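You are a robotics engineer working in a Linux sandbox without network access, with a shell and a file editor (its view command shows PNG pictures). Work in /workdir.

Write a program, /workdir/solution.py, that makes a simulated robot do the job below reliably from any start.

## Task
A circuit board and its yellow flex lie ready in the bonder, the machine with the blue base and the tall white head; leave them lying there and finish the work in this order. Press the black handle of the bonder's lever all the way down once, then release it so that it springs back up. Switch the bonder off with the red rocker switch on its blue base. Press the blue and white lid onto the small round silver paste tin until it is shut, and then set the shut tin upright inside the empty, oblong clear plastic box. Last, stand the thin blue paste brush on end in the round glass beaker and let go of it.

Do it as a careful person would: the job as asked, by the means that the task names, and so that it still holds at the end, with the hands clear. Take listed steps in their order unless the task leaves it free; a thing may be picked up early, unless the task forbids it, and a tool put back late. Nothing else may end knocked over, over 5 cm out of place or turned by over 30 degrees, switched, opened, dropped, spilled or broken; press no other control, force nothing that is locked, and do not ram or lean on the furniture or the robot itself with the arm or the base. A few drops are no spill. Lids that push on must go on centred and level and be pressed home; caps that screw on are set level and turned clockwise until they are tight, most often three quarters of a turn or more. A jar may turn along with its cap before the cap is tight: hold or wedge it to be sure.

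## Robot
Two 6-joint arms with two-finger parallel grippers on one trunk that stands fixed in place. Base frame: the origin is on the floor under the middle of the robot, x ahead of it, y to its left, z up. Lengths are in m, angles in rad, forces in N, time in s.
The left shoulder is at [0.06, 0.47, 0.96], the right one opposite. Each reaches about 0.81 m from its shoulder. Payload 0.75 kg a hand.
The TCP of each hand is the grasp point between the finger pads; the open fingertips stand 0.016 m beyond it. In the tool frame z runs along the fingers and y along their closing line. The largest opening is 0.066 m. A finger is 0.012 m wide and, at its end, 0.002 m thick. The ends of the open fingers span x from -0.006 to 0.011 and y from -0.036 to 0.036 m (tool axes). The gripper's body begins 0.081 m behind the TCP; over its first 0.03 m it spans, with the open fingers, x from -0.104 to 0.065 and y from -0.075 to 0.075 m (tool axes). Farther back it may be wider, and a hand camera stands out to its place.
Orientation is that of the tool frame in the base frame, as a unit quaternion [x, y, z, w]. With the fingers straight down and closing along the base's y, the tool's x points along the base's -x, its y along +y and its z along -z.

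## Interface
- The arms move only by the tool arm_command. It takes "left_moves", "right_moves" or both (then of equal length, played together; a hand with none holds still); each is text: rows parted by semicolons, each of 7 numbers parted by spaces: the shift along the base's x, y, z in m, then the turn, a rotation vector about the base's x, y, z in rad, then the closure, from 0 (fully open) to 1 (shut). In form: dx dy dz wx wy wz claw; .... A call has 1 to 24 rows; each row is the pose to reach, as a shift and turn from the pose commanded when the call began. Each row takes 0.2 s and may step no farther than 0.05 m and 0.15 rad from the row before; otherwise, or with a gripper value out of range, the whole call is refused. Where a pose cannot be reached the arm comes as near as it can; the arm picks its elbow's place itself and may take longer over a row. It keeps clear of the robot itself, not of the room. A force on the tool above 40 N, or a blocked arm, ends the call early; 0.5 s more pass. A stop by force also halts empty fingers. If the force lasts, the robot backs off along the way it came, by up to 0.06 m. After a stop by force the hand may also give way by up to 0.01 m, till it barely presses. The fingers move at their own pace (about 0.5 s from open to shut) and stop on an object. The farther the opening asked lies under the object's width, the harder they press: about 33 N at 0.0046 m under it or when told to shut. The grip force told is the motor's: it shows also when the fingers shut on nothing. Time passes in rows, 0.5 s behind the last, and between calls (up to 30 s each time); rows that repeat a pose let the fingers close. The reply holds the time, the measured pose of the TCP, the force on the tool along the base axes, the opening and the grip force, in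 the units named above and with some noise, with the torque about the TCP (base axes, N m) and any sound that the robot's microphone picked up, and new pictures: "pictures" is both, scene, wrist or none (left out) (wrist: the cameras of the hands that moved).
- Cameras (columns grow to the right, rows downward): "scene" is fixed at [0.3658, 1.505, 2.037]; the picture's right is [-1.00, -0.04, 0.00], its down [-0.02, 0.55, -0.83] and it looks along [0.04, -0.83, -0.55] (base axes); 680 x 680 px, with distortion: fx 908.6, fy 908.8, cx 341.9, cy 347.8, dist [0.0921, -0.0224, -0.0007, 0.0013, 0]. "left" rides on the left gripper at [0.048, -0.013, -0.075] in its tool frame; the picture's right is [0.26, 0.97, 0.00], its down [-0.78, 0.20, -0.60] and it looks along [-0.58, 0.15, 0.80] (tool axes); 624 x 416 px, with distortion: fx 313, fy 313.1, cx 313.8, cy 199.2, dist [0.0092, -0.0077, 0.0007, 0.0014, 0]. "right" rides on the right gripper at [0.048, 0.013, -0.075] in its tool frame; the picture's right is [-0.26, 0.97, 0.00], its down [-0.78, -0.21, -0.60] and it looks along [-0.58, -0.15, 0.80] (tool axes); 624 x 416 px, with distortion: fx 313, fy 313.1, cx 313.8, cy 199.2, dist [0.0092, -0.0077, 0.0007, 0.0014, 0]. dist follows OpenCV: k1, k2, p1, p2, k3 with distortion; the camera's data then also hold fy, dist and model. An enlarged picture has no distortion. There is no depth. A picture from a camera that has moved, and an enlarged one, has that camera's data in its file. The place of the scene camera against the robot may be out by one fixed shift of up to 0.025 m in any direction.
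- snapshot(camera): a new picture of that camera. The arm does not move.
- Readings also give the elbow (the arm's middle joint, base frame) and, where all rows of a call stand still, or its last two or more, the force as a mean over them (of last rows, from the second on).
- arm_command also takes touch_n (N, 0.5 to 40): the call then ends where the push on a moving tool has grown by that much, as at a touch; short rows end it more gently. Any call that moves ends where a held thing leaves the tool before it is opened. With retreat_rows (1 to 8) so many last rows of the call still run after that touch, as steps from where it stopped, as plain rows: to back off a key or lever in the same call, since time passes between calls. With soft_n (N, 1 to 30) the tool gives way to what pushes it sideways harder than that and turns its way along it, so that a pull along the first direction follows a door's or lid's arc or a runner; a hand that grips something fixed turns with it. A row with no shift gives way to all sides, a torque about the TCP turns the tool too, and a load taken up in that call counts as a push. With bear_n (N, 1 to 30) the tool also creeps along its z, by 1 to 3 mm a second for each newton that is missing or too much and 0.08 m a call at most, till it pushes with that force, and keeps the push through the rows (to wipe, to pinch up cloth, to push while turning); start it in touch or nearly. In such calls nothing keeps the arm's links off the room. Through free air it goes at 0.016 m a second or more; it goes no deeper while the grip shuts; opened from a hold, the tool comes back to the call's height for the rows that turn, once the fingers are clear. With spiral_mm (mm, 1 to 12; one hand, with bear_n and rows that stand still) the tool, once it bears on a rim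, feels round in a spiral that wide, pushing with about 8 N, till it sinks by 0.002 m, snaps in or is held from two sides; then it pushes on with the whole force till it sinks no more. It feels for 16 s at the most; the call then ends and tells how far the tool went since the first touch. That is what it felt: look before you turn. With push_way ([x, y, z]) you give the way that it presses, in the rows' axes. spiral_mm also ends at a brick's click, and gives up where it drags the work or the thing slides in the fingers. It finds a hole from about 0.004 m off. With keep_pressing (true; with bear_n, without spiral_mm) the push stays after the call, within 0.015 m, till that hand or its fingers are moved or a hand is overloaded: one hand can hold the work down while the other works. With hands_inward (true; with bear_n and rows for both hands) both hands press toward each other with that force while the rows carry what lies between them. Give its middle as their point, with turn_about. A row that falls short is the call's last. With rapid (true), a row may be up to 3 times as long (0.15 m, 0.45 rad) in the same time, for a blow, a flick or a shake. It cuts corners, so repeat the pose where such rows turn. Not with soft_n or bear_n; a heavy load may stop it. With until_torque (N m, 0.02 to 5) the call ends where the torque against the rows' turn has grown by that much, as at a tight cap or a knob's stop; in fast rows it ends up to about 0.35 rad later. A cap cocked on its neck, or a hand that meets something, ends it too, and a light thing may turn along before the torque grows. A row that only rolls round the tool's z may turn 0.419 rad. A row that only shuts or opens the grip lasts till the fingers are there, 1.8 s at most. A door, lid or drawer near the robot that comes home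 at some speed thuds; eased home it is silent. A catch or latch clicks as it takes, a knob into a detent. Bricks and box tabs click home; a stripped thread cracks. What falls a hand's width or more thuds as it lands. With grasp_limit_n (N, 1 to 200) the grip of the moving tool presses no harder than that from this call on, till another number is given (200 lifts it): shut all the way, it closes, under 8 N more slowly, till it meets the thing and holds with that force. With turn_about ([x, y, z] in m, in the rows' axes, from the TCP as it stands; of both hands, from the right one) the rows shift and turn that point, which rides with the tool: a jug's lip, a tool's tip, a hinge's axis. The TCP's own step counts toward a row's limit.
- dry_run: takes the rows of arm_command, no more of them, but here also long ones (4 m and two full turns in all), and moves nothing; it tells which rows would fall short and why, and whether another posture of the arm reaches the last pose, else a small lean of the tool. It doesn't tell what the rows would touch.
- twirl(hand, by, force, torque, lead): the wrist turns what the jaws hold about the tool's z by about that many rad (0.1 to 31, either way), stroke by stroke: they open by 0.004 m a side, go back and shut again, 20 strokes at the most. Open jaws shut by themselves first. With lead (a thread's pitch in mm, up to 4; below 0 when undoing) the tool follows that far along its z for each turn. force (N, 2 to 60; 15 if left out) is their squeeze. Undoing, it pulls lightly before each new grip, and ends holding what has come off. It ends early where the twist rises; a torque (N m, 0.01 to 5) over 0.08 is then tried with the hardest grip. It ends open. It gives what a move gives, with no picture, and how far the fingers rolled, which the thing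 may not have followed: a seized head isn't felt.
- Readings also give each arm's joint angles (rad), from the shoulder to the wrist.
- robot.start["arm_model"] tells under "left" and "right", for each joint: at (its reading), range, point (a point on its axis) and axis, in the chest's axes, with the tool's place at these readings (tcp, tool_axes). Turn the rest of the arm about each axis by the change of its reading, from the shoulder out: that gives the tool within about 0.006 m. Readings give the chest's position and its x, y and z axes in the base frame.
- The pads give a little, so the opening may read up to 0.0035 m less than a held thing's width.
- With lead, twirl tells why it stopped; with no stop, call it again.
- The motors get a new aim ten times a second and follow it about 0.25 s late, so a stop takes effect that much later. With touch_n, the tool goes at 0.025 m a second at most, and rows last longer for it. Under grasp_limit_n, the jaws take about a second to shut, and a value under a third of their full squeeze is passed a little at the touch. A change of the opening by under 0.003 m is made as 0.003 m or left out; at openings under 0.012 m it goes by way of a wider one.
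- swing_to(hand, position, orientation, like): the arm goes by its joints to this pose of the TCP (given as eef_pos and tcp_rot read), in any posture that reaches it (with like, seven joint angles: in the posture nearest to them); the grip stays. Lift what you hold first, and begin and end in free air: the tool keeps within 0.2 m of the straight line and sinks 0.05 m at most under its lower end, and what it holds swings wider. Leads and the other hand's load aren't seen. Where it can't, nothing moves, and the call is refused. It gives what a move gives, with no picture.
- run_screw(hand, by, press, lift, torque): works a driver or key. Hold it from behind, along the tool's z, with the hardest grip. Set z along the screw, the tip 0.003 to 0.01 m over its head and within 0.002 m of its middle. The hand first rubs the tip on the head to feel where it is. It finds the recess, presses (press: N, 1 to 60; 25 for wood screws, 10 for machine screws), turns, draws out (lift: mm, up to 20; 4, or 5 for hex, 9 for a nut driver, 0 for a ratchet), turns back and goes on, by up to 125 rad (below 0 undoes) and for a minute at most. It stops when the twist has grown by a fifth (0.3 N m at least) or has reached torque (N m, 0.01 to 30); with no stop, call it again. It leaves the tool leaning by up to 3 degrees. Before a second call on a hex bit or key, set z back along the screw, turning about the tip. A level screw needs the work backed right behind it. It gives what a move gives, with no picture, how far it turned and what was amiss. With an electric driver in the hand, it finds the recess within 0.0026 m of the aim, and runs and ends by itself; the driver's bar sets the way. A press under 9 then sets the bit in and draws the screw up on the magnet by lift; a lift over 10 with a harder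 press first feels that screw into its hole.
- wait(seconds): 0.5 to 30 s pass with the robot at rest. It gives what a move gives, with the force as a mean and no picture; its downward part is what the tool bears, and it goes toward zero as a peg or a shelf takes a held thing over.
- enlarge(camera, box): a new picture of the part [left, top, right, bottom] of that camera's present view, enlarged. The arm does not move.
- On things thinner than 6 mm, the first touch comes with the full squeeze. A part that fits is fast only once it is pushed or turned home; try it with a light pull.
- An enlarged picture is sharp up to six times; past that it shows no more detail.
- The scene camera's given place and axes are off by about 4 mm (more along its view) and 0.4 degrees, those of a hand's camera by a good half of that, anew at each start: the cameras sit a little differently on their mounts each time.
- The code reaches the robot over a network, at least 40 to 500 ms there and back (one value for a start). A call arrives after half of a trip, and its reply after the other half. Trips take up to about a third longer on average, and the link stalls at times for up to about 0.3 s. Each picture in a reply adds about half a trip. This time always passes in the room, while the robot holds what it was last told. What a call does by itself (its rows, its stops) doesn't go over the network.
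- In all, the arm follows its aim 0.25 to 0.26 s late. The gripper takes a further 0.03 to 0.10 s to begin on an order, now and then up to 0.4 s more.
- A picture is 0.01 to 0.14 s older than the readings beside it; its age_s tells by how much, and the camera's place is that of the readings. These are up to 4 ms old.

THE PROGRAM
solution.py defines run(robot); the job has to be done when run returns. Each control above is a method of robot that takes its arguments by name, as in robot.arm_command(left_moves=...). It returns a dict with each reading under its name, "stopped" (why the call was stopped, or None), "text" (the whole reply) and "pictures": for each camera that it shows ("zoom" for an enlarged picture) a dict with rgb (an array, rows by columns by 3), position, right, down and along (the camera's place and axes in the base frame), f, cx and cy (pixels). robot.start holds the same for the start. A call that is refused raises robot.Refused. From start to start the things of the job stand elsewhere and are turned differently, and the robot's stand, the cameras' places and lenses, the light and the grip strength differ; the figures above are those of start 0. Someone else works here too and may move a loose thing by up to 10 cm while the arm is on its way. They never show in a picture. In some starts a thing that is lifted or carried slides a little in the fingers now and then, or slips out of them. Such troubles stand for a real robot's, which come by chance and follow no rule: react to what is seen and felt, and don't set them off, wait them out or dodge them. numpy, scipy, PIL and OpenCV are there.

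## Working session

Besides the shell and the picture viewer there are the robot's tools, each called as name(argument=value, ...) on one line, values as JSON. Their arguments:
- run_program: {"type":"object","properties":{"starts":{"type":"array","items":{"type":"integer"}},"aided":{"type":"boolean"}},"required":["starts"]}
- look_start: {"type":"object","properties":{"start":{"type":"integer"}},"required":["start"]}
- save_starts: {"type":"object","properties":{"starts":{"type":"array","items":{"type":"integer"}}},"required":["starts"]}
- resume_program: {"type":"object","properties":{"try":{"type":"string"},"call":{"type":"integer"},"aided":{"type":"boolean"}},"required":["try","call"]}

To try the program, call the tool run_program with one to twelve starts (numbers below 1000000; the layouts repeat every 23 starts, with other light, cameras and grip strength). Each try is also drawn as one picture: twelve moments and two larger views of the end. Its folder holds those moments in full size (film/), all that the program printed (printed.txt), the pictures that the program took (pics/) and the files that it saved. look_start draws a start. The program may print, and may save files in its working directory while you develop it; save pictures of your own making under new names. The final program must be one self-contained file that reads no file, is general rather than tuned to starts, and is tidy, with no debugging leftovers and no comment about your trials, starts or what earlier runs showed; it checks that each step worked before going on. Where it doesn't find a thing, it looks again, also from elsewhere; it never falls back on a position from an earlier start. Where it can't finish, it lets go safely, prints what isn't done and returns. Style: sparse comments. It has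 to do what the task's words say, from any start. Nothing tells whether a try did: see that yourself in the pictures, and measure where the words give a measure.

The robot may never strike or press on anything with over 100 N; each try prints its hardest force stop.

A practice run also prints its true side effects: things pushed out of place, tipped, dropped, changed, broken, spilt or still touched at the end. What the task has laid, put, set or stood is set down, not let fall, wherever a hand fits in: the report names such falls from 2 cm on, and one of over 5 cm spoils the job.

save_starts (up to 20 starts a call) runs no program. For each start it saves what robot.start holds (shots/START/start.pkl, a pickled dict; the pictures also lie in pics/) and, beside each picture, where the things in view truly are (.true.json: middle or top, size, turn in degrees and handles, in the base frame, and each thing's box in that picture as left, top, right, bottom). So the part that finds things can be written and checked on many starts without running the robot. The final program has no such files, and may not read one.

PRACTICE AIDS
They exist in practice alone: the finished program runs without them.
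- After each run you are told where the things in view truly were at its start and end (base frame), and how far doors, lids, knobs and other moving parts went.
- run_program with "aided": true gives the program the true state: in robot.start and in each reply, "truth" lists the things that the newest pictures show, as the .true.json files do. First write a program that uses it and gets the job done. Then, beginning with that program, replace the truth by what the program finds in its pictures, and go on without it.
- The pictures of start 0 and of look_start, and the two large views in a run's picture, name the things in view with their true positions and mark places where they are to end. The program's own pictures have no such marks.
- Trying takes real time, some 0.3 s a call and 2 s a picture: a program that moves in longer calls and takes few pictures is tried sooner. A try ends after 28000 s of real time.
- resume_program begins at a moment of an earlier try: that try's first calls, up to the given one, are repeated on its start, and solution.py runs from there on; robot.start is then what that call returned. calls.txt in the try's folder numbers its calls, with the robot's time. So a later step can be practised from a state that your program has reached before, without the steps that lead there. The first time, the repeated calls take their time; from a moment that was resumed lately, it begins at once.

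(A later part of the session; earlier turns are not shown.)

run_program(starts=[321,316,318,324,325,326,327,328,329,330,331,332])

```text
start 321: the program ran to its end; ended at 348 s after 182 calls; force stops 0; side effects: none; picture: runs/029_start321/film.png
truly, at the start (base frame, m): bonder lever middle [0.538, 0.215, 1.205], turned to -0.0 degrees (shut 0.0, open 62.0); bonder heater switch middle [0.525, 0.49, 0.906], turned to 9.0 degrees (shut -9.0, open 9.0); bonding paste tin middle [0.425, 0.212, 0.858], turned -179.0 degrees; chip box top [0.401, 0.356, 0.854], turned -93.0 degrees; paste brush middle [0.311, 0.097, 0.855], turned -63.0 degrees; lab beaker middle [0.343, -0.219, 0.897], turned 157.0 degrees; lidded parts box middle [0.401, 0.356, 0.88], turned -93.0 degrees; heat tape roll middle [0.34, 0.66, 0.855], turned -90.0 degrees; test button middle [0.556, -0.375, 0.894], slid to -0.0 (shut 0.0, open 0.003); bonder head middle [0.61, 0.3, 1.021], slid to 0.0 (shut 0.0, open 0.043); hot bar middle [0.61, 0.3, 0.976], slid to -0.0 (shut 0.0, open 0.003); driver flex middle [0.592, 0.313, 0.913], turned -90.0 degrees; preheater dial middle [0.511, -0.7, 0.884], turned to 0.0 degrees (shut 0.0, open 270.0); middle of the flex middle [0.592, 0.3, 0.913], turned to 0.0 degrees (shut 0.0, open 80.0); curled end of the flex middle [0.592, 0.287, 0.915], turned to 1.3 degrees (shut 0.0, open 80.0); clear tape roll middle [0.34, 0.78, 0.856], turned -90.0 degrees
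truly, at the end (base frame, m): bonder lever middle [0.538, 0.215, 1.205], turned to -0.0 degrees (shut 0.0, open 62.0); bonder heater switch middle [0.525, 0.49, 0.906], turned to -9.0 degrees (shut -9.0, open 9.0); bonding paste tin middle [0.403, 0.353, 0.862], turned -135.0 degrees; chip box top [0.402, 0.356, 0.854], turned -93.0 degrees; paste brush middle [0.347, -0.189, 0.951], turned 78.0 degrees; lab beaker middle [0.343, -0.219, 0.897], turned 157.0 degrees; lidded parts box middle [0.402, 0.356, 0.88], turned -93.0 degrees; paste tin lid middle [0.403, 0.353, 0.869], turned 12.0 degrees; heat tape roll middle [0.34, 0.66, 0.855], turned -90.0 degrees; test button middle [0.556, -0.375, 0.894], slid to -0.0 (shut 0.0, open 0.003); bonder head middle [0.61, 0.3, 1.021], slid to 0.0 (shut 0.0, open 0.043); hot bar middle [0.61, 0.3, 0.976], slid to -0.0 (shut 0.0, open 0.003); driver flex middle [0.592, 0.313, 0.913], turned -90.0 degrees; preheater dial middle [0.511, -0.7, 0.884], turned to 0.0 degrees (shut 0.0, open 270.0); middle of the flex middle [0.592, 0.3, 0.913], turned to 0.0 degrees (shut 0.0, open 80.0); curled end of the flex middle [0.592, 0.287, 0.915], turned to 1.3 degrees (shut 0.0, open 80.0)
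truly, parts that move: bonder lever turns from 0 (shut) to 62 (open) degrees: -0 at the start, -0 to 62 on the way, -0 at the end; bonder heater switch turns from -9 (shut) to 9 (open) degrees: 9 at the start, -9 to 9 on the way, -9 at the end; test button slides from 0 (shut) to 3 (open) mm: -0 at the start, -0 to -0 on the way, -0 at the end; bonder head slides from 0 (shut) to 43 (open) mm: 0 at the start, 0 to 43 on the way, 0 at the end; hot bar slides from 0 (shut) to 3 (open) mm: -0 at the start, -0 to 0.9 on the way, -0 at the end; preheater dial turns from 0 (shut) to 270 (open) degrees: 0 at the start, 0 to 0 on the way, 0 at the end; middle of the flex turns from 0 (shut) to 80 (open) degrees: 0 at the start, 0 to 0 on the way, 0 at the end; curled end of the flex turns from 0 (shut) to 80 (open) degrees: 1.3 at the start, 1.3 to 1.3 on the way, 1.3 at the end
All steps are done.

start 316: the program ran to its end; ended at 386 s after 177 calls; force stops 0; side effects: none; picture: runs/029_start316/film.png
truly, at the start (base frame, m): bonder lever middle [0.638, 0.165, 1.205], turned to -0.0 degrees (shut 0.0, open 62.0); bonder heater switch middle [0.625, 0.44, 0.906], turned to 9.0 degrees (shut -9.0, open 9.0); bonding paste tin middle [0.472, 0.076, 0.858], turned -112.0 degrees; chip box top [0.453, 0.235, 0.854], turned 121.0 degrees; paste brush middle [0.47, -0.106, 0.855], turned 83.0 degrees; lab beaker middle [0.559, -0.322, 0.897], turned 61.0 degrees; heat tape roll middle [0.44, 0.61, 0.855], turned -90.0 degrees; lidded parts box middle [0.453, 0.235, 0.88], turned 121.0 degrees; clear tape roll middle [0.44, 0.73, 0.856], turned -90.0 degrees; curled end of the flex middle [0.562, 0.651, 0.851], turned to 1.3 degrees (shut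 0.0, open 80.0); test button middle [0.656, -0.425, 0.894], slid to -0.0 (shut 0.0, open 0.003)
truly, at the end (base frame, m): bonder lever middle [0.638, 0.165, 1.205], turned to -0.0 degrees (shut 0.0, open 62.0); bonder heater switch middle [0.625, 0.44, 0.906], turned to -9.0 degrees (shut -9.0, open 9.0); chip box top [0.453, 0.235, 0.854], turned 121.0 degrees; paste brush middle [0.563, -0.291, 0.951], turned 83.0 degrees; lab beaker middle [0.559, -0.322, 0.897], turned 61.0 degrees; heat tape roll middle [0.44, 0.61, 0.855], turned -90.0 degrees; lidded parts box middle [0.453, 0.235, 0.88], turned 121.0 degrees; paste tin lid middle [0.456, 0.233, 0.869], turned -125.0 degrees; clear tape roll middle [0.44, 0.73, 0.856], turned -90.0 degrees; curled end of the flex middle [0.562, 0.651, 0.851], turned to 1.3 degrees (shut 0.0, open 80.0); test button middle [0.656, -0.425, 0.894], slid to -0.0 (shut 0.0, open 0.003)
truly, parts that move: bonder lever turns from 0 (shut) to 62 (open) degrees: -0 at the start, -0 to 62 on the way, -0 at the end; bonder heater switch turns from -9 (shut) to 9 (open) degrees: 9 at the start, -9 to 9 on the way, -9 at the end; curled end of the flex turns from 0 (shut) to 80 (open) degrees: 1.3 at the start, 1.3 to 1.3 on the way, 1.3 at the end; test button slides from 0 (shut) to 3 (open) mm: -0 at the start, -0 to -0 on the way, -0 at the end; preheater dial turns from 0 (shut) to 270 (open) degrees: 0 at the start, 0 to 0 on the way, 0 at the end; tester power switch turns from -9 (shut) to 9 (open) degrees: -9 at the start, -9 to -9 on the way, -9 at the end; bonder head slides from 0 (shut) to 43 (open) mm: 0 at the start, 0 to 43 on the way, 0 at the end; hot bar slides from 0 (shut) to 3 (open) mm: -0 at the start, -0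 to 0.9 on the way, -0 at the end
All steps are done.

start 318: the program ran to its end; ended at 345 s after 187 calls; force stops 0; side effects: none; picture: runs/029_start318/film.png
truly, at the start (base frame, m): bonder lever middle [0.588, 0.265, 1.205], turned to -0.0 degrees (shut 0.0, open 62.0); bonder heater switch middle [0.575, 0.54, 0.906], turned to 9.0 degrees (shut -9.0, open 9.0); bonding paste tin middle [0.473, 0.186, 0.858], turned -104.0 degrees; chip box top [0.395, 0.341, 0.854], turned 133.0 degrees; paste brush middle [0.406, 0.105, 0.855], turned -82.0 degrees; lab beaker middle [0.426, -0.171, 0.897], turned -33.0 degrees; lidded parts box middle [0.395, 0.341, 0.88], turned 133.0 degrees; heat tape roll middle [0.39, 0.71, 0.855], turned -90.0 degrees; bonder head middle [0.66, 0.35, 1.021], slid to 0.0 (shut 0.0, open 0.043); job card middle [0.4, -0.73, 0.85], turned -87.0 degrees; preheater dial middle [0.561, -0.65, 0.884], turned to 0.0 degrees (shut 0.0, open 270.0); hot bar middle [0.66, 0.35, 0.976], slid to -0.0 (shut 0.0, open 0.003); test button middle [0.606, -0.325, 0.894], slid to -0.0 (shut 0.0, open 0.003); driver flex middle [0.642, 0.363, 0.913], turned -90.0 degrees; middle of the flex middle [0.642, 0.35, 0.913], turned to 0.0 degrees (shut 0.0, open 80.0); curled end of the flex middle [0.642, 0.337, 0.915], turned to 1.3 degrees (shut 0.0, open 80.0)
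truly, at the end (base frame, m): bonder lever middle [0.588, 0.265, 1.205], turned to -0.0 degrees (shut 0.0, open 62.0); bonder heater switch middle [0.575, 0.54, 0.906], turned to -9.0 degrees (shut -9.0, open 9.0); chip box top [0.395, 0.341, 0.854], turned 133.0 degrees; paste brush middle [0.429, -0.142, 0.951], turned 80.0 degrees; lab beaker middle [0.426, -0.171, 0.897], turned -33.0 degrees; lidded parts box middle [0.395, 0.341, 0.88], turned 133.0 degrees; paste tin lid middle [0.396, 0.339, 0.869], turned 14.0 degrees; heat tape roll middle [0.39, 0.71, 0.855], turned -90.0 degrees; bonder head middle [0.66, 0.35, 1.021], slid to 0.0 (shut 0.0, open 0.043); job card middle [0.4, -0.73, 0.85], turned -87.0 degrees; preheater dial middle [0.561, -0.65, 0.884], turned to 0.0 degrees (shut 0.0, open 270.0); test button middle [0.606, -0.325, 0.894], slid to -0.0 (shut 0.0, open 0.003); driver flex middle [0.642, 0.363, 0.913], turned -90.0 degrees; middle of the flex middle [0.642, 0.35, 0.913], turned to 0.0 degrees (shut 0.0, open 80.0)
truly, parts that move: bonder lever turns from 0 (shut) to 62 (open) degrees: -0 at the start, -0 to 62 on the way, -0 at the end; bonder heater switch turns from -9 (shut) to 9 (open) degrees: 9 at the start, -9 to 9 on the way, -9 at the end; bonder head slides from 0 (shut) to 43 (open) mm: 0 at the start, 0 to 43 on the way, 0 at the end; preheater dial turns from 0 (shut) to 270 (open) degrees: 0 at the start, 0 to 0 on the way, 0 at the end; hot bar slides from 0 (shut) to 3 (open) mm: -0 at the start, -0 to -0 on the way, -0 at the end; test button slides from 0 (shut) to 3 (open) mm: -0 at the start, -0 to -0 on the way, -0 at the end; middle of the flex turns from 0 (shut) to 80 (open) degrees: 0 at the start, 0 to 0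 on the way, 0 at the end; curled end of the flex turns from 0 (shut) to 80 (open) degrees: 1.3 at the start, 1.3 to 1.3 on the way, 1.3 at the end
All steps are done.

start 324: the program ran to its end; ended at 390 s after 207 calls; force stops 0; side effects: none; picture: runs/029_start324/film.png
truly, at the start (base frame, m): bonder lever middle [0.588, 0.165, 1.205], turned to -0.0 degrees (shut 0.0, open 62.0); bonder heater switch middle [0.575, 0.44, 0.906], turned to 9.0 degrees (shut -9.0, open 9.0); bonding paste tin middle [0.431, -0.01, 0.858], turned 9.0 degrees; chip box top [0.389, 0.168, 0.854], turned -110.0 degrees; paste brush middle [0.369, -0.156, 0.855], turned -94.0 degrees; lab beaker middle [0.479, -0.219, 0.897], turned -147.0 degrees; heat tape roll middle [0.39, 0.61, 0.855], turned -90.0 degrees; test button middle [0.606, -0.425, 0.894], slid to -0.0 (shut 0.0, open 0.003); clear tape roll middle [0.39, 0.73, 0.856], turned -90.0 degrees; curled end of the flex middle [0.512, 0.651, 0.851], turned to 1.3 degrees (shut 0.0, open 80.0); middle of the flex middle [0.525, 0.65, 0.85], turned to 0.0 degrees (shut 0.0, open 80.0); lidded parts box middle [0.389, 0.168, 0.88], turned -110.0 degrees; driver flex middle [0.538, 0.649, 0.85], turned 175.0 degrees; bonder head middle [0.66, 0.25, 1.021], slid to 0.0 (shut 0.0, open 0.043)
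truly, at the end (base frame, m): bonder lever middle [0.588, 0.165, 1.205], turned to -0.0 degrees (shut 0.0, open 62.0); bonder heater switch middle [0.575, 0.44, 0.906], turned to -9.0 degrees (shut -9.0, open 9.0); bonding paste tin middle [0.39, 0.165, 0.862], turned 57.0 degrees; chip box top [0.389, 0.168, 0.854], turned -110.0 degrees; paste brush middle [0.481, -0.191, 0.951], turned 85.0 degrees; lab beaker middle [0.479, -0.219, 0.897], turned -147.0 degrees; test button middle [0.606, -0.425, 0.894], slid to -0.0 (shut 0.0, open 0.003); lidded parts box middle [0.389, 0.168, 0.88], turned -110.0 degrees; paste tin lid middle [0.39, 0.165, 0.869], turned -19.0 degrees; bonder head middle [0.66, 0.25, 1.021], slid to 0.0 (shut 0.0, open 0.043)
truly, parts that move: bonder lever turns from 0 (shut) to 62 (open) degrees: -0 at the start, -0 to 62 on the way, -0 at the end; bonder heater switch turns from -9 (shut) to 9 (open) degrees: 9 at the start, -9 to 9 on the way, -9 at the end; test button slides from 0 (shut) to 3 (open) mm: -0 at the start, -0 to -0 on the way, -0 at the end; curled end of the flex turns from 0 (shut) to 80 (open) degrees: 1.3 at the start, 1.3 to 1.3 on the way, 1.3 at the end; middle of the flex turns from 0 (shut) to 80 (open) degrees: 0 at the start, 0 to 0 on the way, 0 at the end; bonder head slides from 0 (shut) to 43 (open) mm: 0 at the start, 0 to 43 on the way, 0 at the end; preheater dial turns from 0 (shut) to 270 (open) degrees: 0 at the start, 0 to 0 on the way, 0 at the end; tester lid turns from 0 (shut) to 100 (open) degrees: 100 at the start, 100 to 100 on the way, 100 at the end
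All steps are done.

start 325: the program ran to its end; ended at 542 s after 252 calls; force stops 0; side effects: none; picture: runs/029_start325/film.png
truly, at the start (base frame, m): bonder lever middle [0.538, 0.215, 1.205], turned to -0.0 degrees (shut 0.0, open 62.0); bonder heater switch middle [0.525, 0.49, 0.906], turned to 9.0 degrees (shut -9.0, open 9.0); bonding paste tin middle [0.418, 0.189, 0.858], turned 6.0 degrees; chip box top [0.316, 0.279, 0.854], turned -99.0 degrees; paste brush middle [0.305, 0.064, 0.855], turned -75.0 degrees; lab beaker middle [0.415, -0.236, 0.897], turned 82.0 degrees; lidded parts box middle [0.316, 0.279, 0.88], turned -99.0 degrees; heat tape roll middle [0.34, 0.66, 0.855], turned -90.0 degrees; bonder head middle [0.61, 0.3, 1.021], slid to 0.0 (shut 0.0, open 0.043); test button middle [0.556, -0.375, 0.894], slid to -0.0 (shut 0.0, open 0.003); hot bar middle [0.61, 0.3, 0.976], slid to -0.0 (shut 0.0, open 0.003); driver flex middle [0.592, 0.313, 0.913], turned -90.0 degrees; middle of the flex middle [0.592, 0.3, 0.913], turned to 0.0 degrees (shut 0.0, open 80.0); curled end of the flex middle [0.462, 0.701, 0.851], turned to 1.3 degrees (shut 0.0, open 80.0); curled end of the flex middle [0.592, 0.287, 0.915], turned to 1.3 degrees (shut 0.0, open 80.0); middle of the flex middle [0.475, 0.7, 0.85], turned to 0.0 degrees (shut 0.0, open 80.0)
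truly, at the end (base frame, m): bonder lever middle [0.538, 0.215, 1.205], turned to -0.0 degrees (shut 0.0, open 62.0); bonder heater switch middle [0.525, 0.49, 0.906], turned to -9.0 degrees (shut -9.0, open 9.0); bonding paste tin middle [0.317, 0.276, 0.862], turned 31.0 degrees; chip box top [0.316, 0.279, 0.854], turned -99.0 degrees; paste brush middle [0.417, -0.205, 0.951], turned 81.0 degrees; lab beaker middle [0.415, -0.236, 0.897], turned 82.0 degrees; lidded parts box middle [0.316, 0.279, 0.88], turned -99.0 degrees; paste tin lid middle [0.317, 0.276, 0.869], turned -65.0 degrees; heat tape roll middle [0.34, 0.66, 0.855], turned -90.0 degrees; bonder head middle [0.61, 0.3, 1.021], slid to 0.0 (shut 0.0, open 0.043); test button middle [0.556, -0.375, 0.894], slid to -0.0 (shut 0.0, open 0.003); hot bar middle [0.61, 0.3, 0.976], slid to -0.0 (shut 0.0, open 0.003); driver flex middle [0.592, 0.313, 0.913], turned -90.0 degrees; middle of the flex middle [0.592, 0.3, 0.913], turned to 0.0 degrees (shut 0.0, open 80.0); curled end of the flex middle [0.462, 0.701, 0.851], turned to 1.3 degrees (shut 0.0, open 80.0); curled end of the flex middle [0.592, 0.287, 0.915], turned to 1.3 degrees (shut 0.0, open 80.0)
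truly, parts that move: bonder lever turns from 0 (shut) to 62 (open) degrees: -0 at the start, -0 to 62 on the way, -0 at the end; bonder heater switch turns from -9 (shut) to 9 (open) degrees: 9 at the start, -9 to 9 on the way, -9 at the end; bonder head slides from 0 (shut) to 43 (open) mm: 0 at the start, 0 to 43 on the way, 0 at the end; test button slides from 0 (shut) to 3 (open) mm: -0 at the start, -0 to -0 on the way, -0 at the end; hot bar slides from 0 (shut) to 3 (open) mm: -0 at the start, -0 to 0.9 on the way, -0 at the end; middle of the flex turns from 0 (shut) to 80 (open) degrees: 0 at the start, 0 to 0 on the way, 0 at the end; curled end of the flex turns from 0 (shut) to 80 (open) degrees: 1.3 at the start, 1.3 to 1.3 on the way, 1.3 at the end; curled end of the flex turns from 0 (shut) to 80 (open) degrees: 1.3 at the start, 1.3 to 1.3 on the way, 1.3 at the end
All steps are done.

start 326: the program ran to its end; ended at 318 s after 175 calls; force stops 0; side effects: none; picture: runs/029_start326/film.png
truly, at the start (base frame, m): bonder lever middle [0.588, 0.165, 1.205], turned to -0.0 degrees (shut 0.0, open 62.0); bonder heater switch middle [0.575, 0.44, 0.906], turned to 9.0 degrees (shut -9.0, open 9.0); bonding paste tin middle [0.461, 0.141, 0.858], turned 34.0 degrees; chip box top [0.42, 0.291, 0.854], turned -74.0 degrees; paste brush middle [0.421, -0.027, 0.855], turned 96.0 degrees; lab beaker middle [0.43, -0.267, 0.897], turned 157.0 degrees; heat tape roll middle [0.39, 0.61, 0.855], turned -90.0 degrees; lidded parts box middle [0.42, 0.291, 0.88], turned -74.0 degrees; test button middle [0.606, -0.425, 0.894], slid to -0.0 (shut 0.0, open 0.003); clear tape roll middle [0.39, 0.73, 0.856], turned -90.0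 degrees; curled end of the flex middle [0.512, 0.651, 0.851], turned to 1.3 degrees (shut 0.0, open 80.0); middle of the flex middle [0.525, 0.65, 0.85], turned to 0.0 degrees (shut 0.0, open 80.0); driver flex middle [0.538, 0.649, 0.85], turned 175.0 degrees; bonder head middle [0.66, 0.25, 1.021], slid to 0.0 (shut 0.0, open 0.043)
truly, at the end (base frame, m): bonder lever middle [0.588, 0.165, 1.205], turned to -0.0 degrees (shut 0.0, open 62.0); bonder heater switch middle [0.575, 0.44, 0.906], turned to -9.0 degrees (shut -9.0, open 9.0); bonding paste tin middle [0.422, 0.288, 0.862], turned 164.0 degrees; chip box top [0.42, 0.291, 0.854], turned -74.0 degrees; paste brush middle [0.432, -0.237, 0.951], turned 81.0 degrees; lab beaker middle [0.43, -0.267, 0.897], turned 157.0 degrees; heat tape roll middle [0.39, 0.61, 0.855], turned -90.0 degrees; lidded parts box middle [0.42, 0.291, 0.88], turned -74.0 degrees; paste tin lid middle [0.422, 0.288, 0.869], turned 97.0 degrees; clear tape roll middle [0.39, 0.73, 0.856], turned -90.0 degrees; test button middle [0.606, -0.425, 0.894], slid to -0.0 (shut 0.0, open 0.003); curled end of the flex middle [0.512, 0.651, 0.851], turned to 1.3 degrees (shut 0.0, open 80.0); middle of the flex middle [0.525, 0.65, 0.85], turned to 0.0 degrees (shut 0.0, open 80.0); driver flex middle [0.538, 0.649, 0.85], turned 175.0 degrees; bonder head middle [0.66, 0.25, 1.021], slid to 0.0 (shut 0.0, open 0.043)
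truly, parts that move: bonder lever turns from 0 (shut) to 62 (open) degrees: -0 at the start, -0 to 62 on the way, -0 at the end; bonder heater switch turns from -9 (shut) to 9 (open) degrees: 9 at the start, -9 to 9 on the way, -9 at the end; test button slides from 0 (shut) to 3 (open) mm: -0 at the start, -0 to -0 on the way, -0 at the end; curled end of the flex turns from 0 (shut) to 80 (open) degrees: 1.3 at the start, 1.3 to 1.3 on the way, 1.3 at the end; middle of the flex turns from 0 (shut) to 80 (open) degrees: 0 at the start, 0 to 0 on the way, 0 at the end; bonder head slides from 0 (shut) to 43 (open) mm: 0 at the start, 0 to 43 on the way, 0 at the end; preheater dial turns from 0 (shut) to 270 (open) degrees: 0 at the start, 0 to 0 on the way, 0 at the end; tester lid turns from 0 (shut) to 100 (open) degrees: 100 at the start, 100 to 100 on the way, 100 at the end
All steps are done.

start 327: the program ran to its end; ended at 330 s after 173 calls; force stops 0; side effects: none; picture: runs/029_start327/film.png
truly, at the start (base frame, m): bonder lever middle [0.588, 0.165, 1.205], turned to -0.0 degrees (shut 0.0, open 62.0); bonder heater switch middle [0.575, 0.44, 0.906], turned to 9.0 degrees (shut -9.0, open 9.0); bonding paste tin middle [0.5, 0.08, 0.858], turned -90.0 degrees; chip box top [0.414, 0.203, 0.854], turned 145.0 degrees; paste brush middle [0.39, -0.058, 0.855], turned -127.0 degrees; lab beaker middle [0.424, -0.238, 0.897], turned 160.0 degrees; heat tape roll middle [0.39, 0.61, 0.855], turned -90.0 degrees; lidded parts box middle [0.414, 0.203, 0.88], turned 145.0 degrees; test button middle [0.606, -0.425, 0.894], slid to -0.0 (shut 0.0, open 0.003); clear tape roll middle [0.39, 0.73, 0.856], turned -90.0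 degrees; curled end of the flex middle [0.512, 0.651, 0.851], turned to 1.3 degrees (shut 0.0, open 80.0); middle of the flex middle [0.525, 0.65, 0.85], turned to 0.0 degrees (shut 0.0, open 80.0); driver flex middle [0.538, 0.649, 0.85], turned 175.0 degrees; bonder head middle [0.66, 0.25, 1.021], slid to 0.0 (shut 0.0, open 0.043)
truly, at the end (base frame, m): bonder lever middle [0.588, 0.165, 1.205], turned to -0.0 degrees (shut 0.0, open 62.0); bonder heater switch middle [0.575, 0.44, 0.906], turned to -9.0 degrees (shut -9.0, open 9.0); bonding paste tin middle [0.416, 0.202, 0.862], turned -180.0 degrees; chip box top [0.414, 0.203, 0.854], turned 145.0 degrees; paste brush middle [0.429, -0.208, 0.951], turned 80.0 degrees; lab beaker middle [0.424, -0.238, 0.897], turned 160.0 degrees; heat tape roll middle [0.39, 0.61, 0.855], turned -90.0 degrees; lidded parts box middle [0.414, 0.203, 0.88], turned 145.0 degrees; test button middle [0.606, -0.425, 0.894], slid to -0.0 (shut 0.0, open 0.003); clear tape roll middle [0.39, 0.73, 0.856], turned -90.0 degrees; paste tin lid middle [0.416, 0.202, 0.869], turned -159.0 degrees; curled end of the flex middle [0.512, 0.651, 0.851], turned to 1.3 degrees (shut 0.0, open 80.0); middle of the flex middle [0.525, 0.65, 0.85], turned to 0.0 degrees (shut 0.0, open 80.0); driver flex middle [0.538, 0.649, 0.85], turned 175.0 degrees; bonder head middle [0.66, 0.25, 1.021], slid to 0.0 (shut 0.0, open 0.043)
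truly, parts that move: bonder lever turns from 0 (shut) to 62 (open) degrees: -0 at the start, -0 to 62 on the way, -0 at the end; bonder heater switch turns from -9 (shut) to 9 (open) degrees: 9 at the start, -9 to 9 on the way, -9 at the end; test button slides from 0 (shut) to 3 (open) mm: -0 at the start, -0 to -0 on the way, -0 at the end; curled end of the flex turns from 0 (shut) to 80 (open) degrees: 1.3 at the start, 1.3 to 1.3 on the way, 1.3 at the end; middle of the flex turns from 0 (shut) to 80 (open) degrees: 0 at the start, 0 to 0 on the way, 0 at the end; bonder head slides from 0 (shut) to 43 (open) mm: 0 at the start, 0 to 43 on the way, 0 at the end; preheater dial turns from 0 (shut) to 270 (open) degrees: 0 at the start, 0 to 0 on the way, 0 at the end; tester lid turns from 0 (shut) to 100 (open) degrees: 100 at the start, 100 to 100 on the way, 100 at the end
All steps are done.

start 328: the program ran to its end; ended at 301 s after 171 calls; force stops 0; side effects: none; picture: runs/029_start328/film.png
truly, at the start (base frame, m): bonder lever middle [0.538, 0.215, 1.205], turned to -0.0 degrees (shut 0.0, open 62.0); bonder heater switch middle [0.525, 0.49, 0.906], turned to 9.0 degrees (shut -9.0, open 9.0); bonding paste tin middle [0.38, 0.121, 0.858], turned 169.0 degrees; chip box top [0.352, 0.273, 0.854], turned -128.0 degrees; paste brush middle [0.375, -0.072, 0.855], turned 2.0 degrees; lab beaker middle [0.364, -0.177, 0.897], turned -167.0 degrees; lidded parts box middle [0.352, 0.273, 0.88], turned -128.0 degrees; heat tape roll middle [0.34, 0.66, 0.855], turned -90.0 degrees; bonder head middle [0.61, 0.3, 1.021], slid to 0.0 (shut 0.0, open 0.043); test button middle [0.556, -0.375, 0.894], slid to -0.0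 (shut 0.0, open 0.003); hot bar middle [0.61, 0.3, 0.976], slid to -0.0 (shut 0.0, open 0.003); driver flex middle [0.592, 0.313, 0.913], turned -90.0 degrees; curled end of the flex middle [0.462, 0.701, 0.851], turned to 1.3 degrees (shut 0.0, open 80.0); middle of the flex middle [0.592, 0.3, 0.913], turned to 0.0 degrees (shut 0.0, open 80.0); curled end of the flex middle [0.592, 0.287, 0.915], turned to 1.3 degrees (shut 0.0, open 80.0); middle of the flex middle [0.475, 0.7, 0.85], turned to 0.0 degrees (shut 0.0, open 80.0)
truly, at the end (base frame, m): bonder lever middle [0.538, 0.215, 1.205], turned to -0.0 degrees (shut 0.0, open 62.0); bonder heater switch middle [0.525, 0.49, 0.906], turned to -9.0 degrees (shut -9.0, open 9.0); bonding paste tin middle [0.354, 0.271, 0.862], turned 176.0 degrees; chip box top [0.352, 0.273, 0.854], turned -128.0 degrees; paste brush middle [0.371, -0.148, 0.951], turned 79.0 degrees; lab beaker middle [0.364, -0.177, 0.897], turned -167.0 degrees; lidded parts box middle [0.352, 0.273, 0.88], turned -128.0 degrees; paste tin lid middle [0.354, 0.271, 0.869], turned -37.0 degrees; heat tape roll middle [0.34, 0.66, 0.855], turned -90.0 degrees; bonder head middle [0.61, 0.3, 1.021], slid to 0.0 (shut 0.0, open 0.043); hot bar middle [0.61, 0.3, 0.976], slid to -0.0 (shut 0.0, open 0.003); driver flex middle [0.592, 0.313, 0.913], turned -90.0 degrees; middle of the flex middle [0.592, 0.3, 0.913], turned to 0.0 degrees (shut 0.0, open 80.0); curled end of the flex middle [0.462, 0.701, 0.851], turned to 1.3 degrees (shut 0.0, open 80.0); curled end of the flex middle [0.592, 0.287, 0.915], turned to 1.3 degrees (shut 0.0, open 80.0); middle of the flex middle [0.475, 0.7, 0.85], turned to 0.0 degrees (shut 0.0, open 80.0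)
truly, parts that move: bonder lever turns from 0 (shut) to 62 (open) degrees: -0 at the start, -0 to 62 on the way, -0 at the end; bonder heater switch turns from -9 (shut) to 9 (open) degrees: 9 at the start, -9 to 9 on the way, -9 at the end; bonder head slides from 0 (shut) to 43 (open) mm: 0 at the start, 0 to 43 on the way, 0 at the end; test button slides from 0 (shut) to 3 (open) mm: -0 at the start, -0 to -0 on the way, -0 at the end; hot bar slides from 0 (shut) to 3 (open) mm: -0 at the start, -0 to 0.9 on the way, -0 at the end; curled end of the flex turns from 0 (shut) to 80 (open) degrees: 1.3 at the start, 1.3 to 1.3 on the way, 1.3 at the end; middle of the flex turns from 0 (shut) to 80 (open) degrees: 0 at the start, 0 to 0 on the way, 0 at the end; curled end of the flex turns from 0 (shut) to 80 (open) degrees: 1.3 at the start, 1.3 to 1.3 on the way, 1.3 at the end
All steps are done.

start 329: the program ran to its end; ended at 435 s after 246 calls; force stops 0; side effects: none; picture: runs/029_start329/film.png
truly, at the start (base frame, m): bonder lever middle [0.588, 0.215, 1.205], turned to -0.0 degrees (shut 0.0, open 62.0); bonder heater switch middle [0.575, 0.49, 0.906], turned to 9.0 degrees (shut -9.0, open 9.0); bonding paste tin middle [0.495, 0.082, 0.858], turned 9.0 degrees; chip box top [0.411, 0.39, 0.854], turned -20.0 degrees; paste brush middle [0.372, 0.125, 0.855], turned 114.0 degrees; lab beaker middle [0.422, -0.182, 0.897], turned -137.0 degrees; lidded parts box middle [0.411, 0.39, 0.88], turned -20.0 degrees; heat tape roll middle [0.39, 0.66, 0.855], turned -90.0 degrees; test button middle [0.606, -0.375, 0.894], slid to -0.0 (shut 0.0, open 0.003); bonder head middle [0.66, 0.3, 1.021], slid to 0.0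 (shut 0.0, open 0.043); curled end of the flex middle [0.512, 0.701, 0.851], turned to 1.3 degrees (shut 0.0, open 80.0); clear tape roll middle [0.39, 0.78, 0.856], turned -90.0 degrees; preheater dial middle [0.561, -0.7, 0.884], turned to 0.0 degrees (shut 0.0, open 270.0); middle of the flex middle [0.525, 0.7, 0.85], turned to 0.0 degrees (shut 0.0, open 80.0); job card middle [0.4, -0.78, 0.85], turned -87.0 degrees; driver flex middle [0.642, 0.313, 0.913], turned -90.0 degrees
truly, at the end (base frame, m): bonder lever middle [0.588, 0.215, 1.205], turned to -0.0 degrees (shut 0.0, open 62.0); bonder heater switch middle [0.575, 0.49, 0.906], turned to -9.0 degrees (shut -9.0, open 9.0); chip box top [0.411, 0.39, 0.854], turned -20.0 degrees; paste brush middle [0.372, 0.125, 0.855], turned 114.0 degrees; lab beaker middle [0.422, -0.182, 0.897], turned -137.0 degrees; lidded parts box middle [0.411, 0.39, 0.88], turned -20.0 degrees; paste tin lid middle [0.414, 0.388, 0.869], turned -8.0 degrees; heat tape roll middle [0.39, 0.66, 0.855], turned -90.0 degrees; test button middle [0.606, -0.375, 0.894], slid to -0.0 (shut 0.0, open 0.003); bonder head middle [0.66, 0.3, 1.021], slid to 0.0 (shut 0.0, open 0.043); preheater dial middle [0.561, -0.7, 0.884], turned to 0.0 degrees (shut 0.0, open 270.0); job card middle [0.4, -0.78, 0.85], turned -87.0 degrees; driver flex middle [0.642, 0.313, 0.913], turned -90.0 degrees
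truly, parts that move: bonder lever turns from 0 (shut) to 62 (open) degrees: -0 at the start, -0 to 62 on the way, -0 at the end; bonder heater switch turns from -9 (shut) to 9 (open) degrees: 9 at the start, -9 to 9 on the way, -9 at the end; test button slides from 0 (shut) to 3 (open) mm: -0 at the start, -0 to -0 on the way, -0 at the end; bonder head slides from 0 (shut) to 43 (open) mm: 0 at the start, 0 to 43 on the way, 0 at the end; curled end of the flex turns from 0 (shut) to 80 (open) degrees: 1.3 at the start, 1.3 to 1.3 on the way, 1.3 at the end; preheater dial turns from 0 (shut) to 270 (open) degrees: 0 at the start, 0 to 0 on the way, 0 at the end; middle of the flex turns from 0 (shut) to 80 (open) degrees: 0 at the start, 0 to 0 on the way, 0 at the end; tester power switch turns from -9 (shut) to 9 (open) degrees: -9 at the start, -9 to -9 on the way, -9 at the end
Trouble: the brush is not where it was
Trouble: the brush is not where it was
Trouble: the brush is not where it was
Trouble: the brush is not where it was
Trouble: the brush is not where it was
Not done: stand the brush in the beaker

start 330: the program ran to its end; ended at 356 s after 202 calls; force stops 0; side effects: none; picture: runs/029_start330/film.png
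truly, at the start (base frame, m): bonder lever middle [0.588, 0.165, 1.205], turned to -0.0 degrees (shut 0.0, open 62.0); bonder heater switch middle [0.575, 0.44, 0.906], turned to 9.0 degrees (shut -9.0, open 9.0); bonding paste tin middle [0.491, 0.2, 0.858], turned -88.0 degrees; chip box top [0.435, 0.368, 0.854], turned 178.0 degrees; paste brush middle [0.347, -0.079, 0.855], turned 87.0 degrees; lab beaker middle [0.427, -0.263, 0.897], turned -158.0 degrees; lidded parts box middle [0.435, 0.368, 0.88], turned 178.0 degrees; heat tape roll middle [0.39, 0.61, 0.855], turned -90.0 degrees; test button middle [0.606, -0.425, 0.894], slid to -0.0 (shut 0.0, open 0.003); clear tape roll middle [0.39, 0.73, 0.856], turned -90.0 degrees; curled end of the flex middle [0.512, 0.651, 0.851], turned to 1.3 degrees (shut 0.0, open 80.0); middle of the flex middle [0.525, 0.65, 0.85], turned to 0.0 degrees (shut 0.0, open 80.0); driver flex middle [0.538, 0.649, 0.85], turned 175.0 degrees; bonder head middle [0.66, 0.25, 1.021], slid to 0.0 (shut 0.0, open 0.043)
truly, at the end (base frame, m): bonder lever middle [0.588, 0.165, 1.205], turned to -0.0 degrees (shut 0.0, open 62.0); bonder heater switch middle [0.575, 0.44, 0.906], turned to -9.0 degrees (shut -9.0, open 9.0); chip box top [0.435, 0.368, 0.854], turned 178.0 degrees; paste brush middle [0.429, -0.234, 0.95], turned 82.0 degrees; lab beaker middle [0.427, -0.263, 0.897], turned -158.0 degrees; lidded parts box middle [0.435, 0.368, 0.88], turned 178.0 degrees; paste tin lid middle [0.438, 0.367, 0.869], turned 175.0 degrees; heat tape roll middle [0.39, 0.61, 0.855], turned -90.0 degrees; test button middle [0.606, -0.425, 0.894], slid to -0.0 (shut 0.0, open 0.003); bonder head middle [0.66, 0.25, 1.021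], slid to 0.0 (shut 0.0, open 0.043)
truly, parts that move: bonder lever turns from 0 (shut) to 62 (open) degrees: -0 at the start, -0 to 62 on the way, -0 at the end; bonder heater switch turns from -9 (shut) to 9 (open) degrees: 9 at the start, -9 to 9 on the way, -9 at the end; test button slides from 0 (shut) to 3 (open) mm: -0 at the start, -0 to -0 on the way, -0 at the end; curled end of the flex turns from 0 (shut) to 80 (open) degrees: 1.3 at the start, 1.3 to 1.3 on the way, 1.3 at the end; middle of the flex turns from 0 (shut) to 80 (open) degrees: 0 at the start, 0 to 0 on the way, 0 at the end; bonder head slides from 0 (shut) to 43 (open) mm: 0 at the start, 0 to 43 on the way, 0 at the end; preheater dial turns from 0 (shut) to 270 (open) degrees: 0 at the start, 0 to 0 on the way, 0 at the end; tester lid turns from 0 (shut) to 100 (open) degrees: 100 at the start, 100 to 100 on the way, 100 at the end
All steps are done.

start 331: the program ran to its end; ended at 309 s after 181 calls; force stops 0; side effects: none; picture: runs/029_start331/film.png
truly, at the start (base frame, m): bonder lever middle [0.588, 0.165, 1.205], turned to -0.0 degrees (shut 0.0, open 62.0); bonder heater switch middle [0.575, 0.44, 0.906], turned to 9.0 degrees (shut -9.0, open 9.0); bonding paste tin middle [0.487, 0.095, 0.858], turned -51.0 degrees; chip box top [0.418, 0.34, 0.854], turned -103.0 degrees; paste brush middle [0.405, -0.028, 0.855], turned 96.0 degrees; lab beaker middle [0.485, -0.167, 0.897], turned 93.0 degrees; lidded parts box middle [0.418, 0.34, 0.88], turned -103.0 degrees; heat tape roll middle [0.39, 0.61, 0.855], turned -90.0 degrees; test button middle [0.606, -0.425, 0.894], slid to -0.0 (shut 0.0, open 0.003); clear tape roll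 middle [0.39, 0.73, 0.856], turned -90.0 degrees; curled end of the flex middle [0.512, 0.651, 0.851], turned to 1.3 degrees (shut 0.0, open 80.0); middle of the flex middle [0.525, 0.65, 0.85], turned to 0.0 degrees (shut 0.0, open 80.0); driver flex middle [0.538, 0.649, 0.85], turned 175.0 degrees; bonder head middle [0.66, 0.25, 1.021], slid to 0.0 (shut 0.0, open 0.043)
truly, at the end (base frame, m): bonder lever middle [0.588, 0.165, 1.205], turned to -0.0 degrees (shut 0.0, open 62.0); bonder heater switch middle [0.575, 0.44, 0.906], turned to -9.0 degrees (shut -9.0, open 9.0); bonding paste tin middle [0.42, 0.339, 0.862], turned -52.0 degrees; chip box top [0.418, 0.343, 0.854], turned -102.0 degrees; paste brush middle [0.485, -0.135, 0.951], turned 84.0 degrees; lab beaker middle [0.485, -0.167, 0.897], turned 93.0 degrees; lidded parts box middle [0.418, 0.343, 0.88], turned -102.0 degrees; paste tin lid middle [0.42, 0.339, 0.869], turned -35.0 degrees; heat tape roll middle [0.39, 0.61, 0.855], turned -90.0 degrees; clear tape roll middle [0.39, 0.73, 0.856], turned -90.0 degrees; curled end of the flex middle [0.512, 0.651, 0.851], turned to 1.3 degrees (shut 0.0, open 80.0); middle of the flex middle [0.525, 0.65, 0.85], turned to 0.0 degrees (shut 0.0, open 80.0); driver flex middle [0.538, 0.649, 0.85], turned 175.0 degrees; bonder head middle [0.66, 0.25, 1.021], slid to 0.0 (shut 0.0, open 0.043)
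truly, parts that move: bonder lever turns from 0 (shut) to 62 (open) degrees: -0 at the start, -0 to 62 on the way, -0 at the end; bonder heater switch turns from -9 (shut) to 9 (open) degrees: 9 at the start, -9 to 9 on the way, -9 at the end; test button slides from 0 (shut) to 3 (open) mm: -0 at the start, -0 to -0 on the way, -0 at the end; curled end of the flex turns from 0 (shut) to 80 (open) degrees: 1.3 at the start, 1.3 to 1.3 on the way, 1.3 at the end; middle of the flex turns from 0 (shut) to 80 (open) degrees: 0 at the start, 0 to 0 on the way, 0 at the end; bonder head slides from 0 (shut) to 43 (open) mm: 0 at the start, 0 to 43 on the way, 0 at the end; preheater dial turns from 0 (shut) to 270 (open) degrees: 0 at the start, 0 to 0 on the way, 0 at the end; tester lid turns from 0 (shut) to 100 (open) degrees: 100 at the start, 100 to 100 on the way, 100 at the end
All steps are done.

start 332: the program ran to its end; ended at 342 s after 180 calls; force stops 0; side effects: none; picture: runs/029_start332/film.png
truly, at the start (base frame, m): bonder lever middle [0.488, 0.265, 1.205], turned to -0.0 degrees (shut 0.0, open 62.0); bonder heater switch middle [0.475, 0.54, 0.906], turned to 9.0 degrees (shut -9.0, open 9.0); bonding paste tin middle [0.37, 0.168, 0.858], turned 84.0 degrees; chip box top [0.296, 0.407, 0.854], turned 80.0 degrees; paste brush middle [0.245, 0.035, 0.855], turned -75.0 degrees; lab beaker middle [0.359, -0.061, 0.897], turned -174.0 degrees; lidded parts box middle [0.296, 0.407, 0.88], turned 80.0 degrees; bonder head middle [0.56, 0.35, 1.021], slid to 0.0 (shut 0.0, open 0.043); hot bar middle [0.56, 0.35, 0.976], slid to -0.0 (shut 0.0, open 0.003); driver flex middle [0.542, 0.363, 0.913], turned -90.0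 degrees; middle of the flex middle [0.542, 0.35, 0.913], turned to 0.0 degrees (shut 0.0, open 80.0); preheater dial middle [0.461, -0.65, 0.884], turned to 0.0 degrees (shut 0.0, open 270.0); curled end of the flex middle [0.542, 0.337, 0.915], turned to 1.3 degrees (shut 0.0, open 80.0); bonder middle [0.583, 0.35, 1.03], turned -90.0 degrees; SB-3227 source board middle [0.568, 0.35, 0.913], turned -90.0 degrees; heat tape roll middle [0.29, 0.71, 0.855], turned -90.0 degrees
truly, at the end (base frame, m): bonder lever middle [0.488, 0.265, 1.205], turned to -0.0 degrees (shut 0.0, open 62.0); bonder heater switch middle [0.475, 0.54, 0.906], turned to -9.0 degrees (shut -9.0, open 9.0); bonding paste tin middle [0.299, 0.405, 0.862], turned 84.0 degrees; chip box top [0.297, 0.407, 0.854], turned 80.0 degrees; paste brush middle [0.385, -0.05, 0.95], turned 24.0 degrees; lab beaker middle [0.359, -0.061, 0.897], turned -174.0 degrees; lidded parts box middle [0.297, 0.407, 0.88], turned 80.0 degrees; paste tin lid middle [0.299, 0.405, 0.869], turned -90.0 degrees; bonder head middle [0.56, 0.35, 1.021], slid to 0.0 (shut 0.0, open 0.043); hot bar middle [0.56, 0.35, 0.976], slid to -0.0 (shut 0.0, open 0.003); driver flex middle [0.542, 0.363, 0.913], turned -90.0 degrees; middle of the flex middle [0.542, 0.35, 0.913], turned to 0.0 degrees (shut 0.0, open 80.0); preheater dial middle [0.461, -0.65, 0.884], turned to 0.0 degrees (shut 0.0, open 270.0); curled end of the flex middle [0.542, 0.337, 0.915], turned to 1.3 degrees (shut 0.0, open 80.0); test button middle [0.506, -0.325, 0.894], slid to -0.0 (shut 0.0, open 0.003); bonder middle [0.583, 0.35, 1.03], turned -90.0 degrees
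truly, parts that move: bonder lever turns from 0 (shut) to 62 (open) degrees: -0 at the start, -0 to 62 on the way, -0 at the end; bonder heater switch turns from -9 (shut) to 9 (open) degrees: 9 at the start, -9 to 9 on the way, -9 at the end; bonder head slides from 0 (shut) to 43 (open) mm: 0 at the start, 0 to 43 on the way, 0 at the end; hot bar slides from 0 (shut) to 3 (open) mm: -0 at the start, -0 to 0.9 on the way, -0 at the end; middle of the flex turns from 0 (shut) to 80 (open) degrees: 0 at the start, 0 to 0 on the way, 0 at the end; preheater dial turns from 0 (shut) to 270 (open) degrees: 0 at the start, 0 to 0 on the way, 0 at the end; curled end of the flex turns from 0 (shut) to 80 (open) degrees: 1.3 at the start, 1.3 to 1.3 on the way, 1.3 at the end; test button slides from 0 (shut) to 3 (open) mm: -0 at the start, -0 to -0 on the way, -0 at the end
All steps are done.
```

```bash
cd /workdir && cat dev/tr.py dev/see.py dev/trace.py dev/rec.py; grep -n "stand_brush" runs/029_start329/trace.txt | head; wc -l runs/029_start329/trace.txt
```

```text
import sys,re,glob
def rundir(d): return d if '/' in d else sorted(glob.glob('runs/*_start'+d))[-1]
L=open(rundir(sys.argv[1])+'/trace.txt').read().split('\n')
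def short(l):
    l=re.sub(r' x\[[^\]]*\]z\[[^\]]*\]','',l) if 'full' not in sys.argv else l
    l=re.sub(r'\.\d(?=[ \]])|\.(?= +[-\d\]])','',l) if 'full' not in sys.argv else l
    return re.sub(r'(?<=\S) +',' ',l)[:170]
if len(sys.argv)==2:
    prev=False
    for i,l in enumerate(L):
        if '!!' in l and not prev:
            d=len(l)-len(l.lstrip());st=[]
            for m in L[i::-1]:
                e=len(m)-len(m.lstrip())
                if e<d and m.lstrip().startswith('['): st.append(' '.join(m.split()[:2]));d=e
            print(' > '.join(st[::-1]),l.strip()[:110])
        prev='!!' in l
else:
    n=0
    for l in L:
        m=re.match(r' *(!! )?\[(\d+)\]',l)
        if m: n=int(m[2])
        if int(sys.argv[2])<=n<=int(sys.argv[3]): print(short(l))
import glob,time
exec(''.join(open(f).read() for f in sorted(glob.glob('parts/[0-9]*.py'))))
from util import *
def rundir(d): return d if '/' in d else sorted(glob.glob('runs/*_start'+d))[-1]
def views(d):
    L=log(rundir(d));out={};last=None
    for n,name,kw,r in L:
        if r['pictures']: last=r
        if name=='note' and 'view' in kw: out[n]=(last,kw)
    return out
def mk(e):
    last,kw=e;v=View(pic(last),kw['position'],kw['axes']);v.free=np.unpackbits(kw['free'])[:v.free.size].reshape(v.free.shape).astype(np.float32);return v
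def state(d,e):
    kw=e[1];w=Job(Replay(rundir(d)));w.room.switch,w.room.yaw,w.room.things=kw['switch'],kw['yaw'],dict(kw['things'])
    for h,s in zip(w.hands,kw['hands']): vars(h).update(s);h.arm.shoulder=s['shoulder']
    return w
def draw(im,v,P,col):
    for p in np.clip(v.pixels(P),-999,9999): cv2.circle(im,(int(p[0]*16),int(p[1]*16)),20,col,-1,cv2.LINE_AA,4)
def show(d,ns,cols=3,w=500):
    V=views(d);ims=[]
    for n in ns:
        if n not in V: continue
        v=mk(V[n]);im=v.rgb[...,::-1].astype(np.uint8).copy()
        cv2.drawContours(im,cv2.findContours((v.free<.5).astype(np.uint8),cv2.RETR_LIST,cv2.CHAIN_APPROX_NONE)[0],-1,(0,160,160),1)
        for k,(p,y) in V[n][1]['things'].items(): draw(im,v,outline_of(k,p,y)[::3],(0,0,255))
        cv2.putText(im,str(n),(5,22),0,.8,(0,255,0),2);ims.append(im)
    return ims
if __name__=='__main__':
    ims=[]
    for a in sys.argv[1:]:
        d,r=a.split(':');ims+=show(d,[n for x in r.split(',') for n in range(int(x.split('-')[0]),int(x.split('-')[-1])+1)])
    mont(ims,4 if len(ims)>6 else 3,w=400 if len(ims)>6 else 500)


def _trace():
    import time
    out = open('trace.txt', 'w'); depth = [0]
    np.set_printoptions(precision=1, suppress=True, linewidth=200)
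    def fmt(v):
        if isinstance(v, Hand): return v.side
        if isinstance(v, np.ndarray): return str(v * 1000) if v.shape == (3,) else ('q' + ','.join('%.2f' % x for x in v) if v.shape == (6,) else 'x' + str(v[:, 0] * 100) + 'z' + str(v[:, 2] * 100) if v.shape == (3, 3) else '.')
        if isinstance(v, (tuple, list)): return '(' + ' '.join(map(fmt, v[:5])) + ')'
        if isinstance(v, (float, np.floating)): return '%.3f' % v
        if isinstance(v, (str, bool, int, np.bool_)) or v is None: return str(v)
        return '.'
    def wrap_(cls, name):
        f = getattr(cls, name)
        def g(self, *a, **k):
            print(' ' * depth[0] + f'[{_rec[0].n}] {name}', *map(fmt, a), file=out, flush=True); depth[0] += 1
            try:
                r = f(self, *a, **k)
                h = a[0] if a and isinstance(a[0], Hand) and a[0].held else None
                if r is not None or h: print(' ' * depth[0] + f'-> {fmt(r)}', *(('held', fmt(h.held_pose), 'hold', fmt(h.hold[0]), h.opening, h.heard) if h else ()), file=out, flush=True)
                return r
            except Exception as e:
                print(' ' * depth[0] + f'!! [{_rec[0].n}] {e!r}', file=out, flush=True); raise
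            finally: depth[0] -= 1
        setattr(cls, name, g)
    quiet = ('other', 'nearest', 'best_way', 'workable', 'guesses', 'free_places', 'onto_tin', 'into_box', 'into_beaker', 'check_hold', 'park', 'go', 'scene', 'way_to')
    for cls in (Worker, Job):
        for name, f in list(vars(cls).items()):
            if callable(f) and name[0] != '_' and name not in quiet: wrap_(cls, name)
    wrap_(Room, 'survey'); wrap_(Room, 'travel')
    look = Hand.look
    def look2(self, *a, **k):
        v = look(self, *a, **k); _rec[0].note(view=self.side, position=v.position, axes=v.axes, free=np.packbits(v.free > 0), things=dict(_rec[1].room.things), switch=_rec[1].room.switch,
            yaw=_rec[1].room.yaw, hands=[{k: x for k, x in vars(h).items() if k not in ('robot', 'told', 'arm', 'other')} | {'shoulder': h.arm.shoulder} for h in _rec[1].hands]); return v
    Hand.look = look2
    init = Job.__init__
    def init2(self, robot): init(self, robot); _rec.append(self)
    Job.__init__ = init2


_rec, _run = [], run


def run(robot):
    _rec.append(Recorder(robot)); _trace(); _run(_rec[0])


class Recorder:
    def __init__(self, robot):
        import pickle
        self.robot, self.start, self.Refused, self.n = robot, robot.start, robot.Refused, 0
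        self.f = open('log.pkl', 'wb')
        self.dump('start', {}, robot.start)

    def dump(self, name, kw, r):
        import pickle
        r = {k: v for k, v in r.items() if k != 'pictures'} | {'pictures': {c: {k: v for k, v in p.items() if k != 'rgb'} for c, p in r['pictures'].items()}}
        pickle.dump((self.n, name, kw, r), self.f); self.f.flush()

    def note(self, **kw):
        self.dump('note', kw, {'pictures': {}})

    def __getattr__(self, name):
        def call(**kw):
            self.n += 1
            r = getattr(self.robot, name)(**kw)
            self.dump(name, kw, r)
            return r
        return call
183:[155] stand_brush
227:[169] stand_brush
267:[181] stand_brush
315:[205] stand_brush
363:[229] stand_brush
409 runs/029_start329/trace.txt
```

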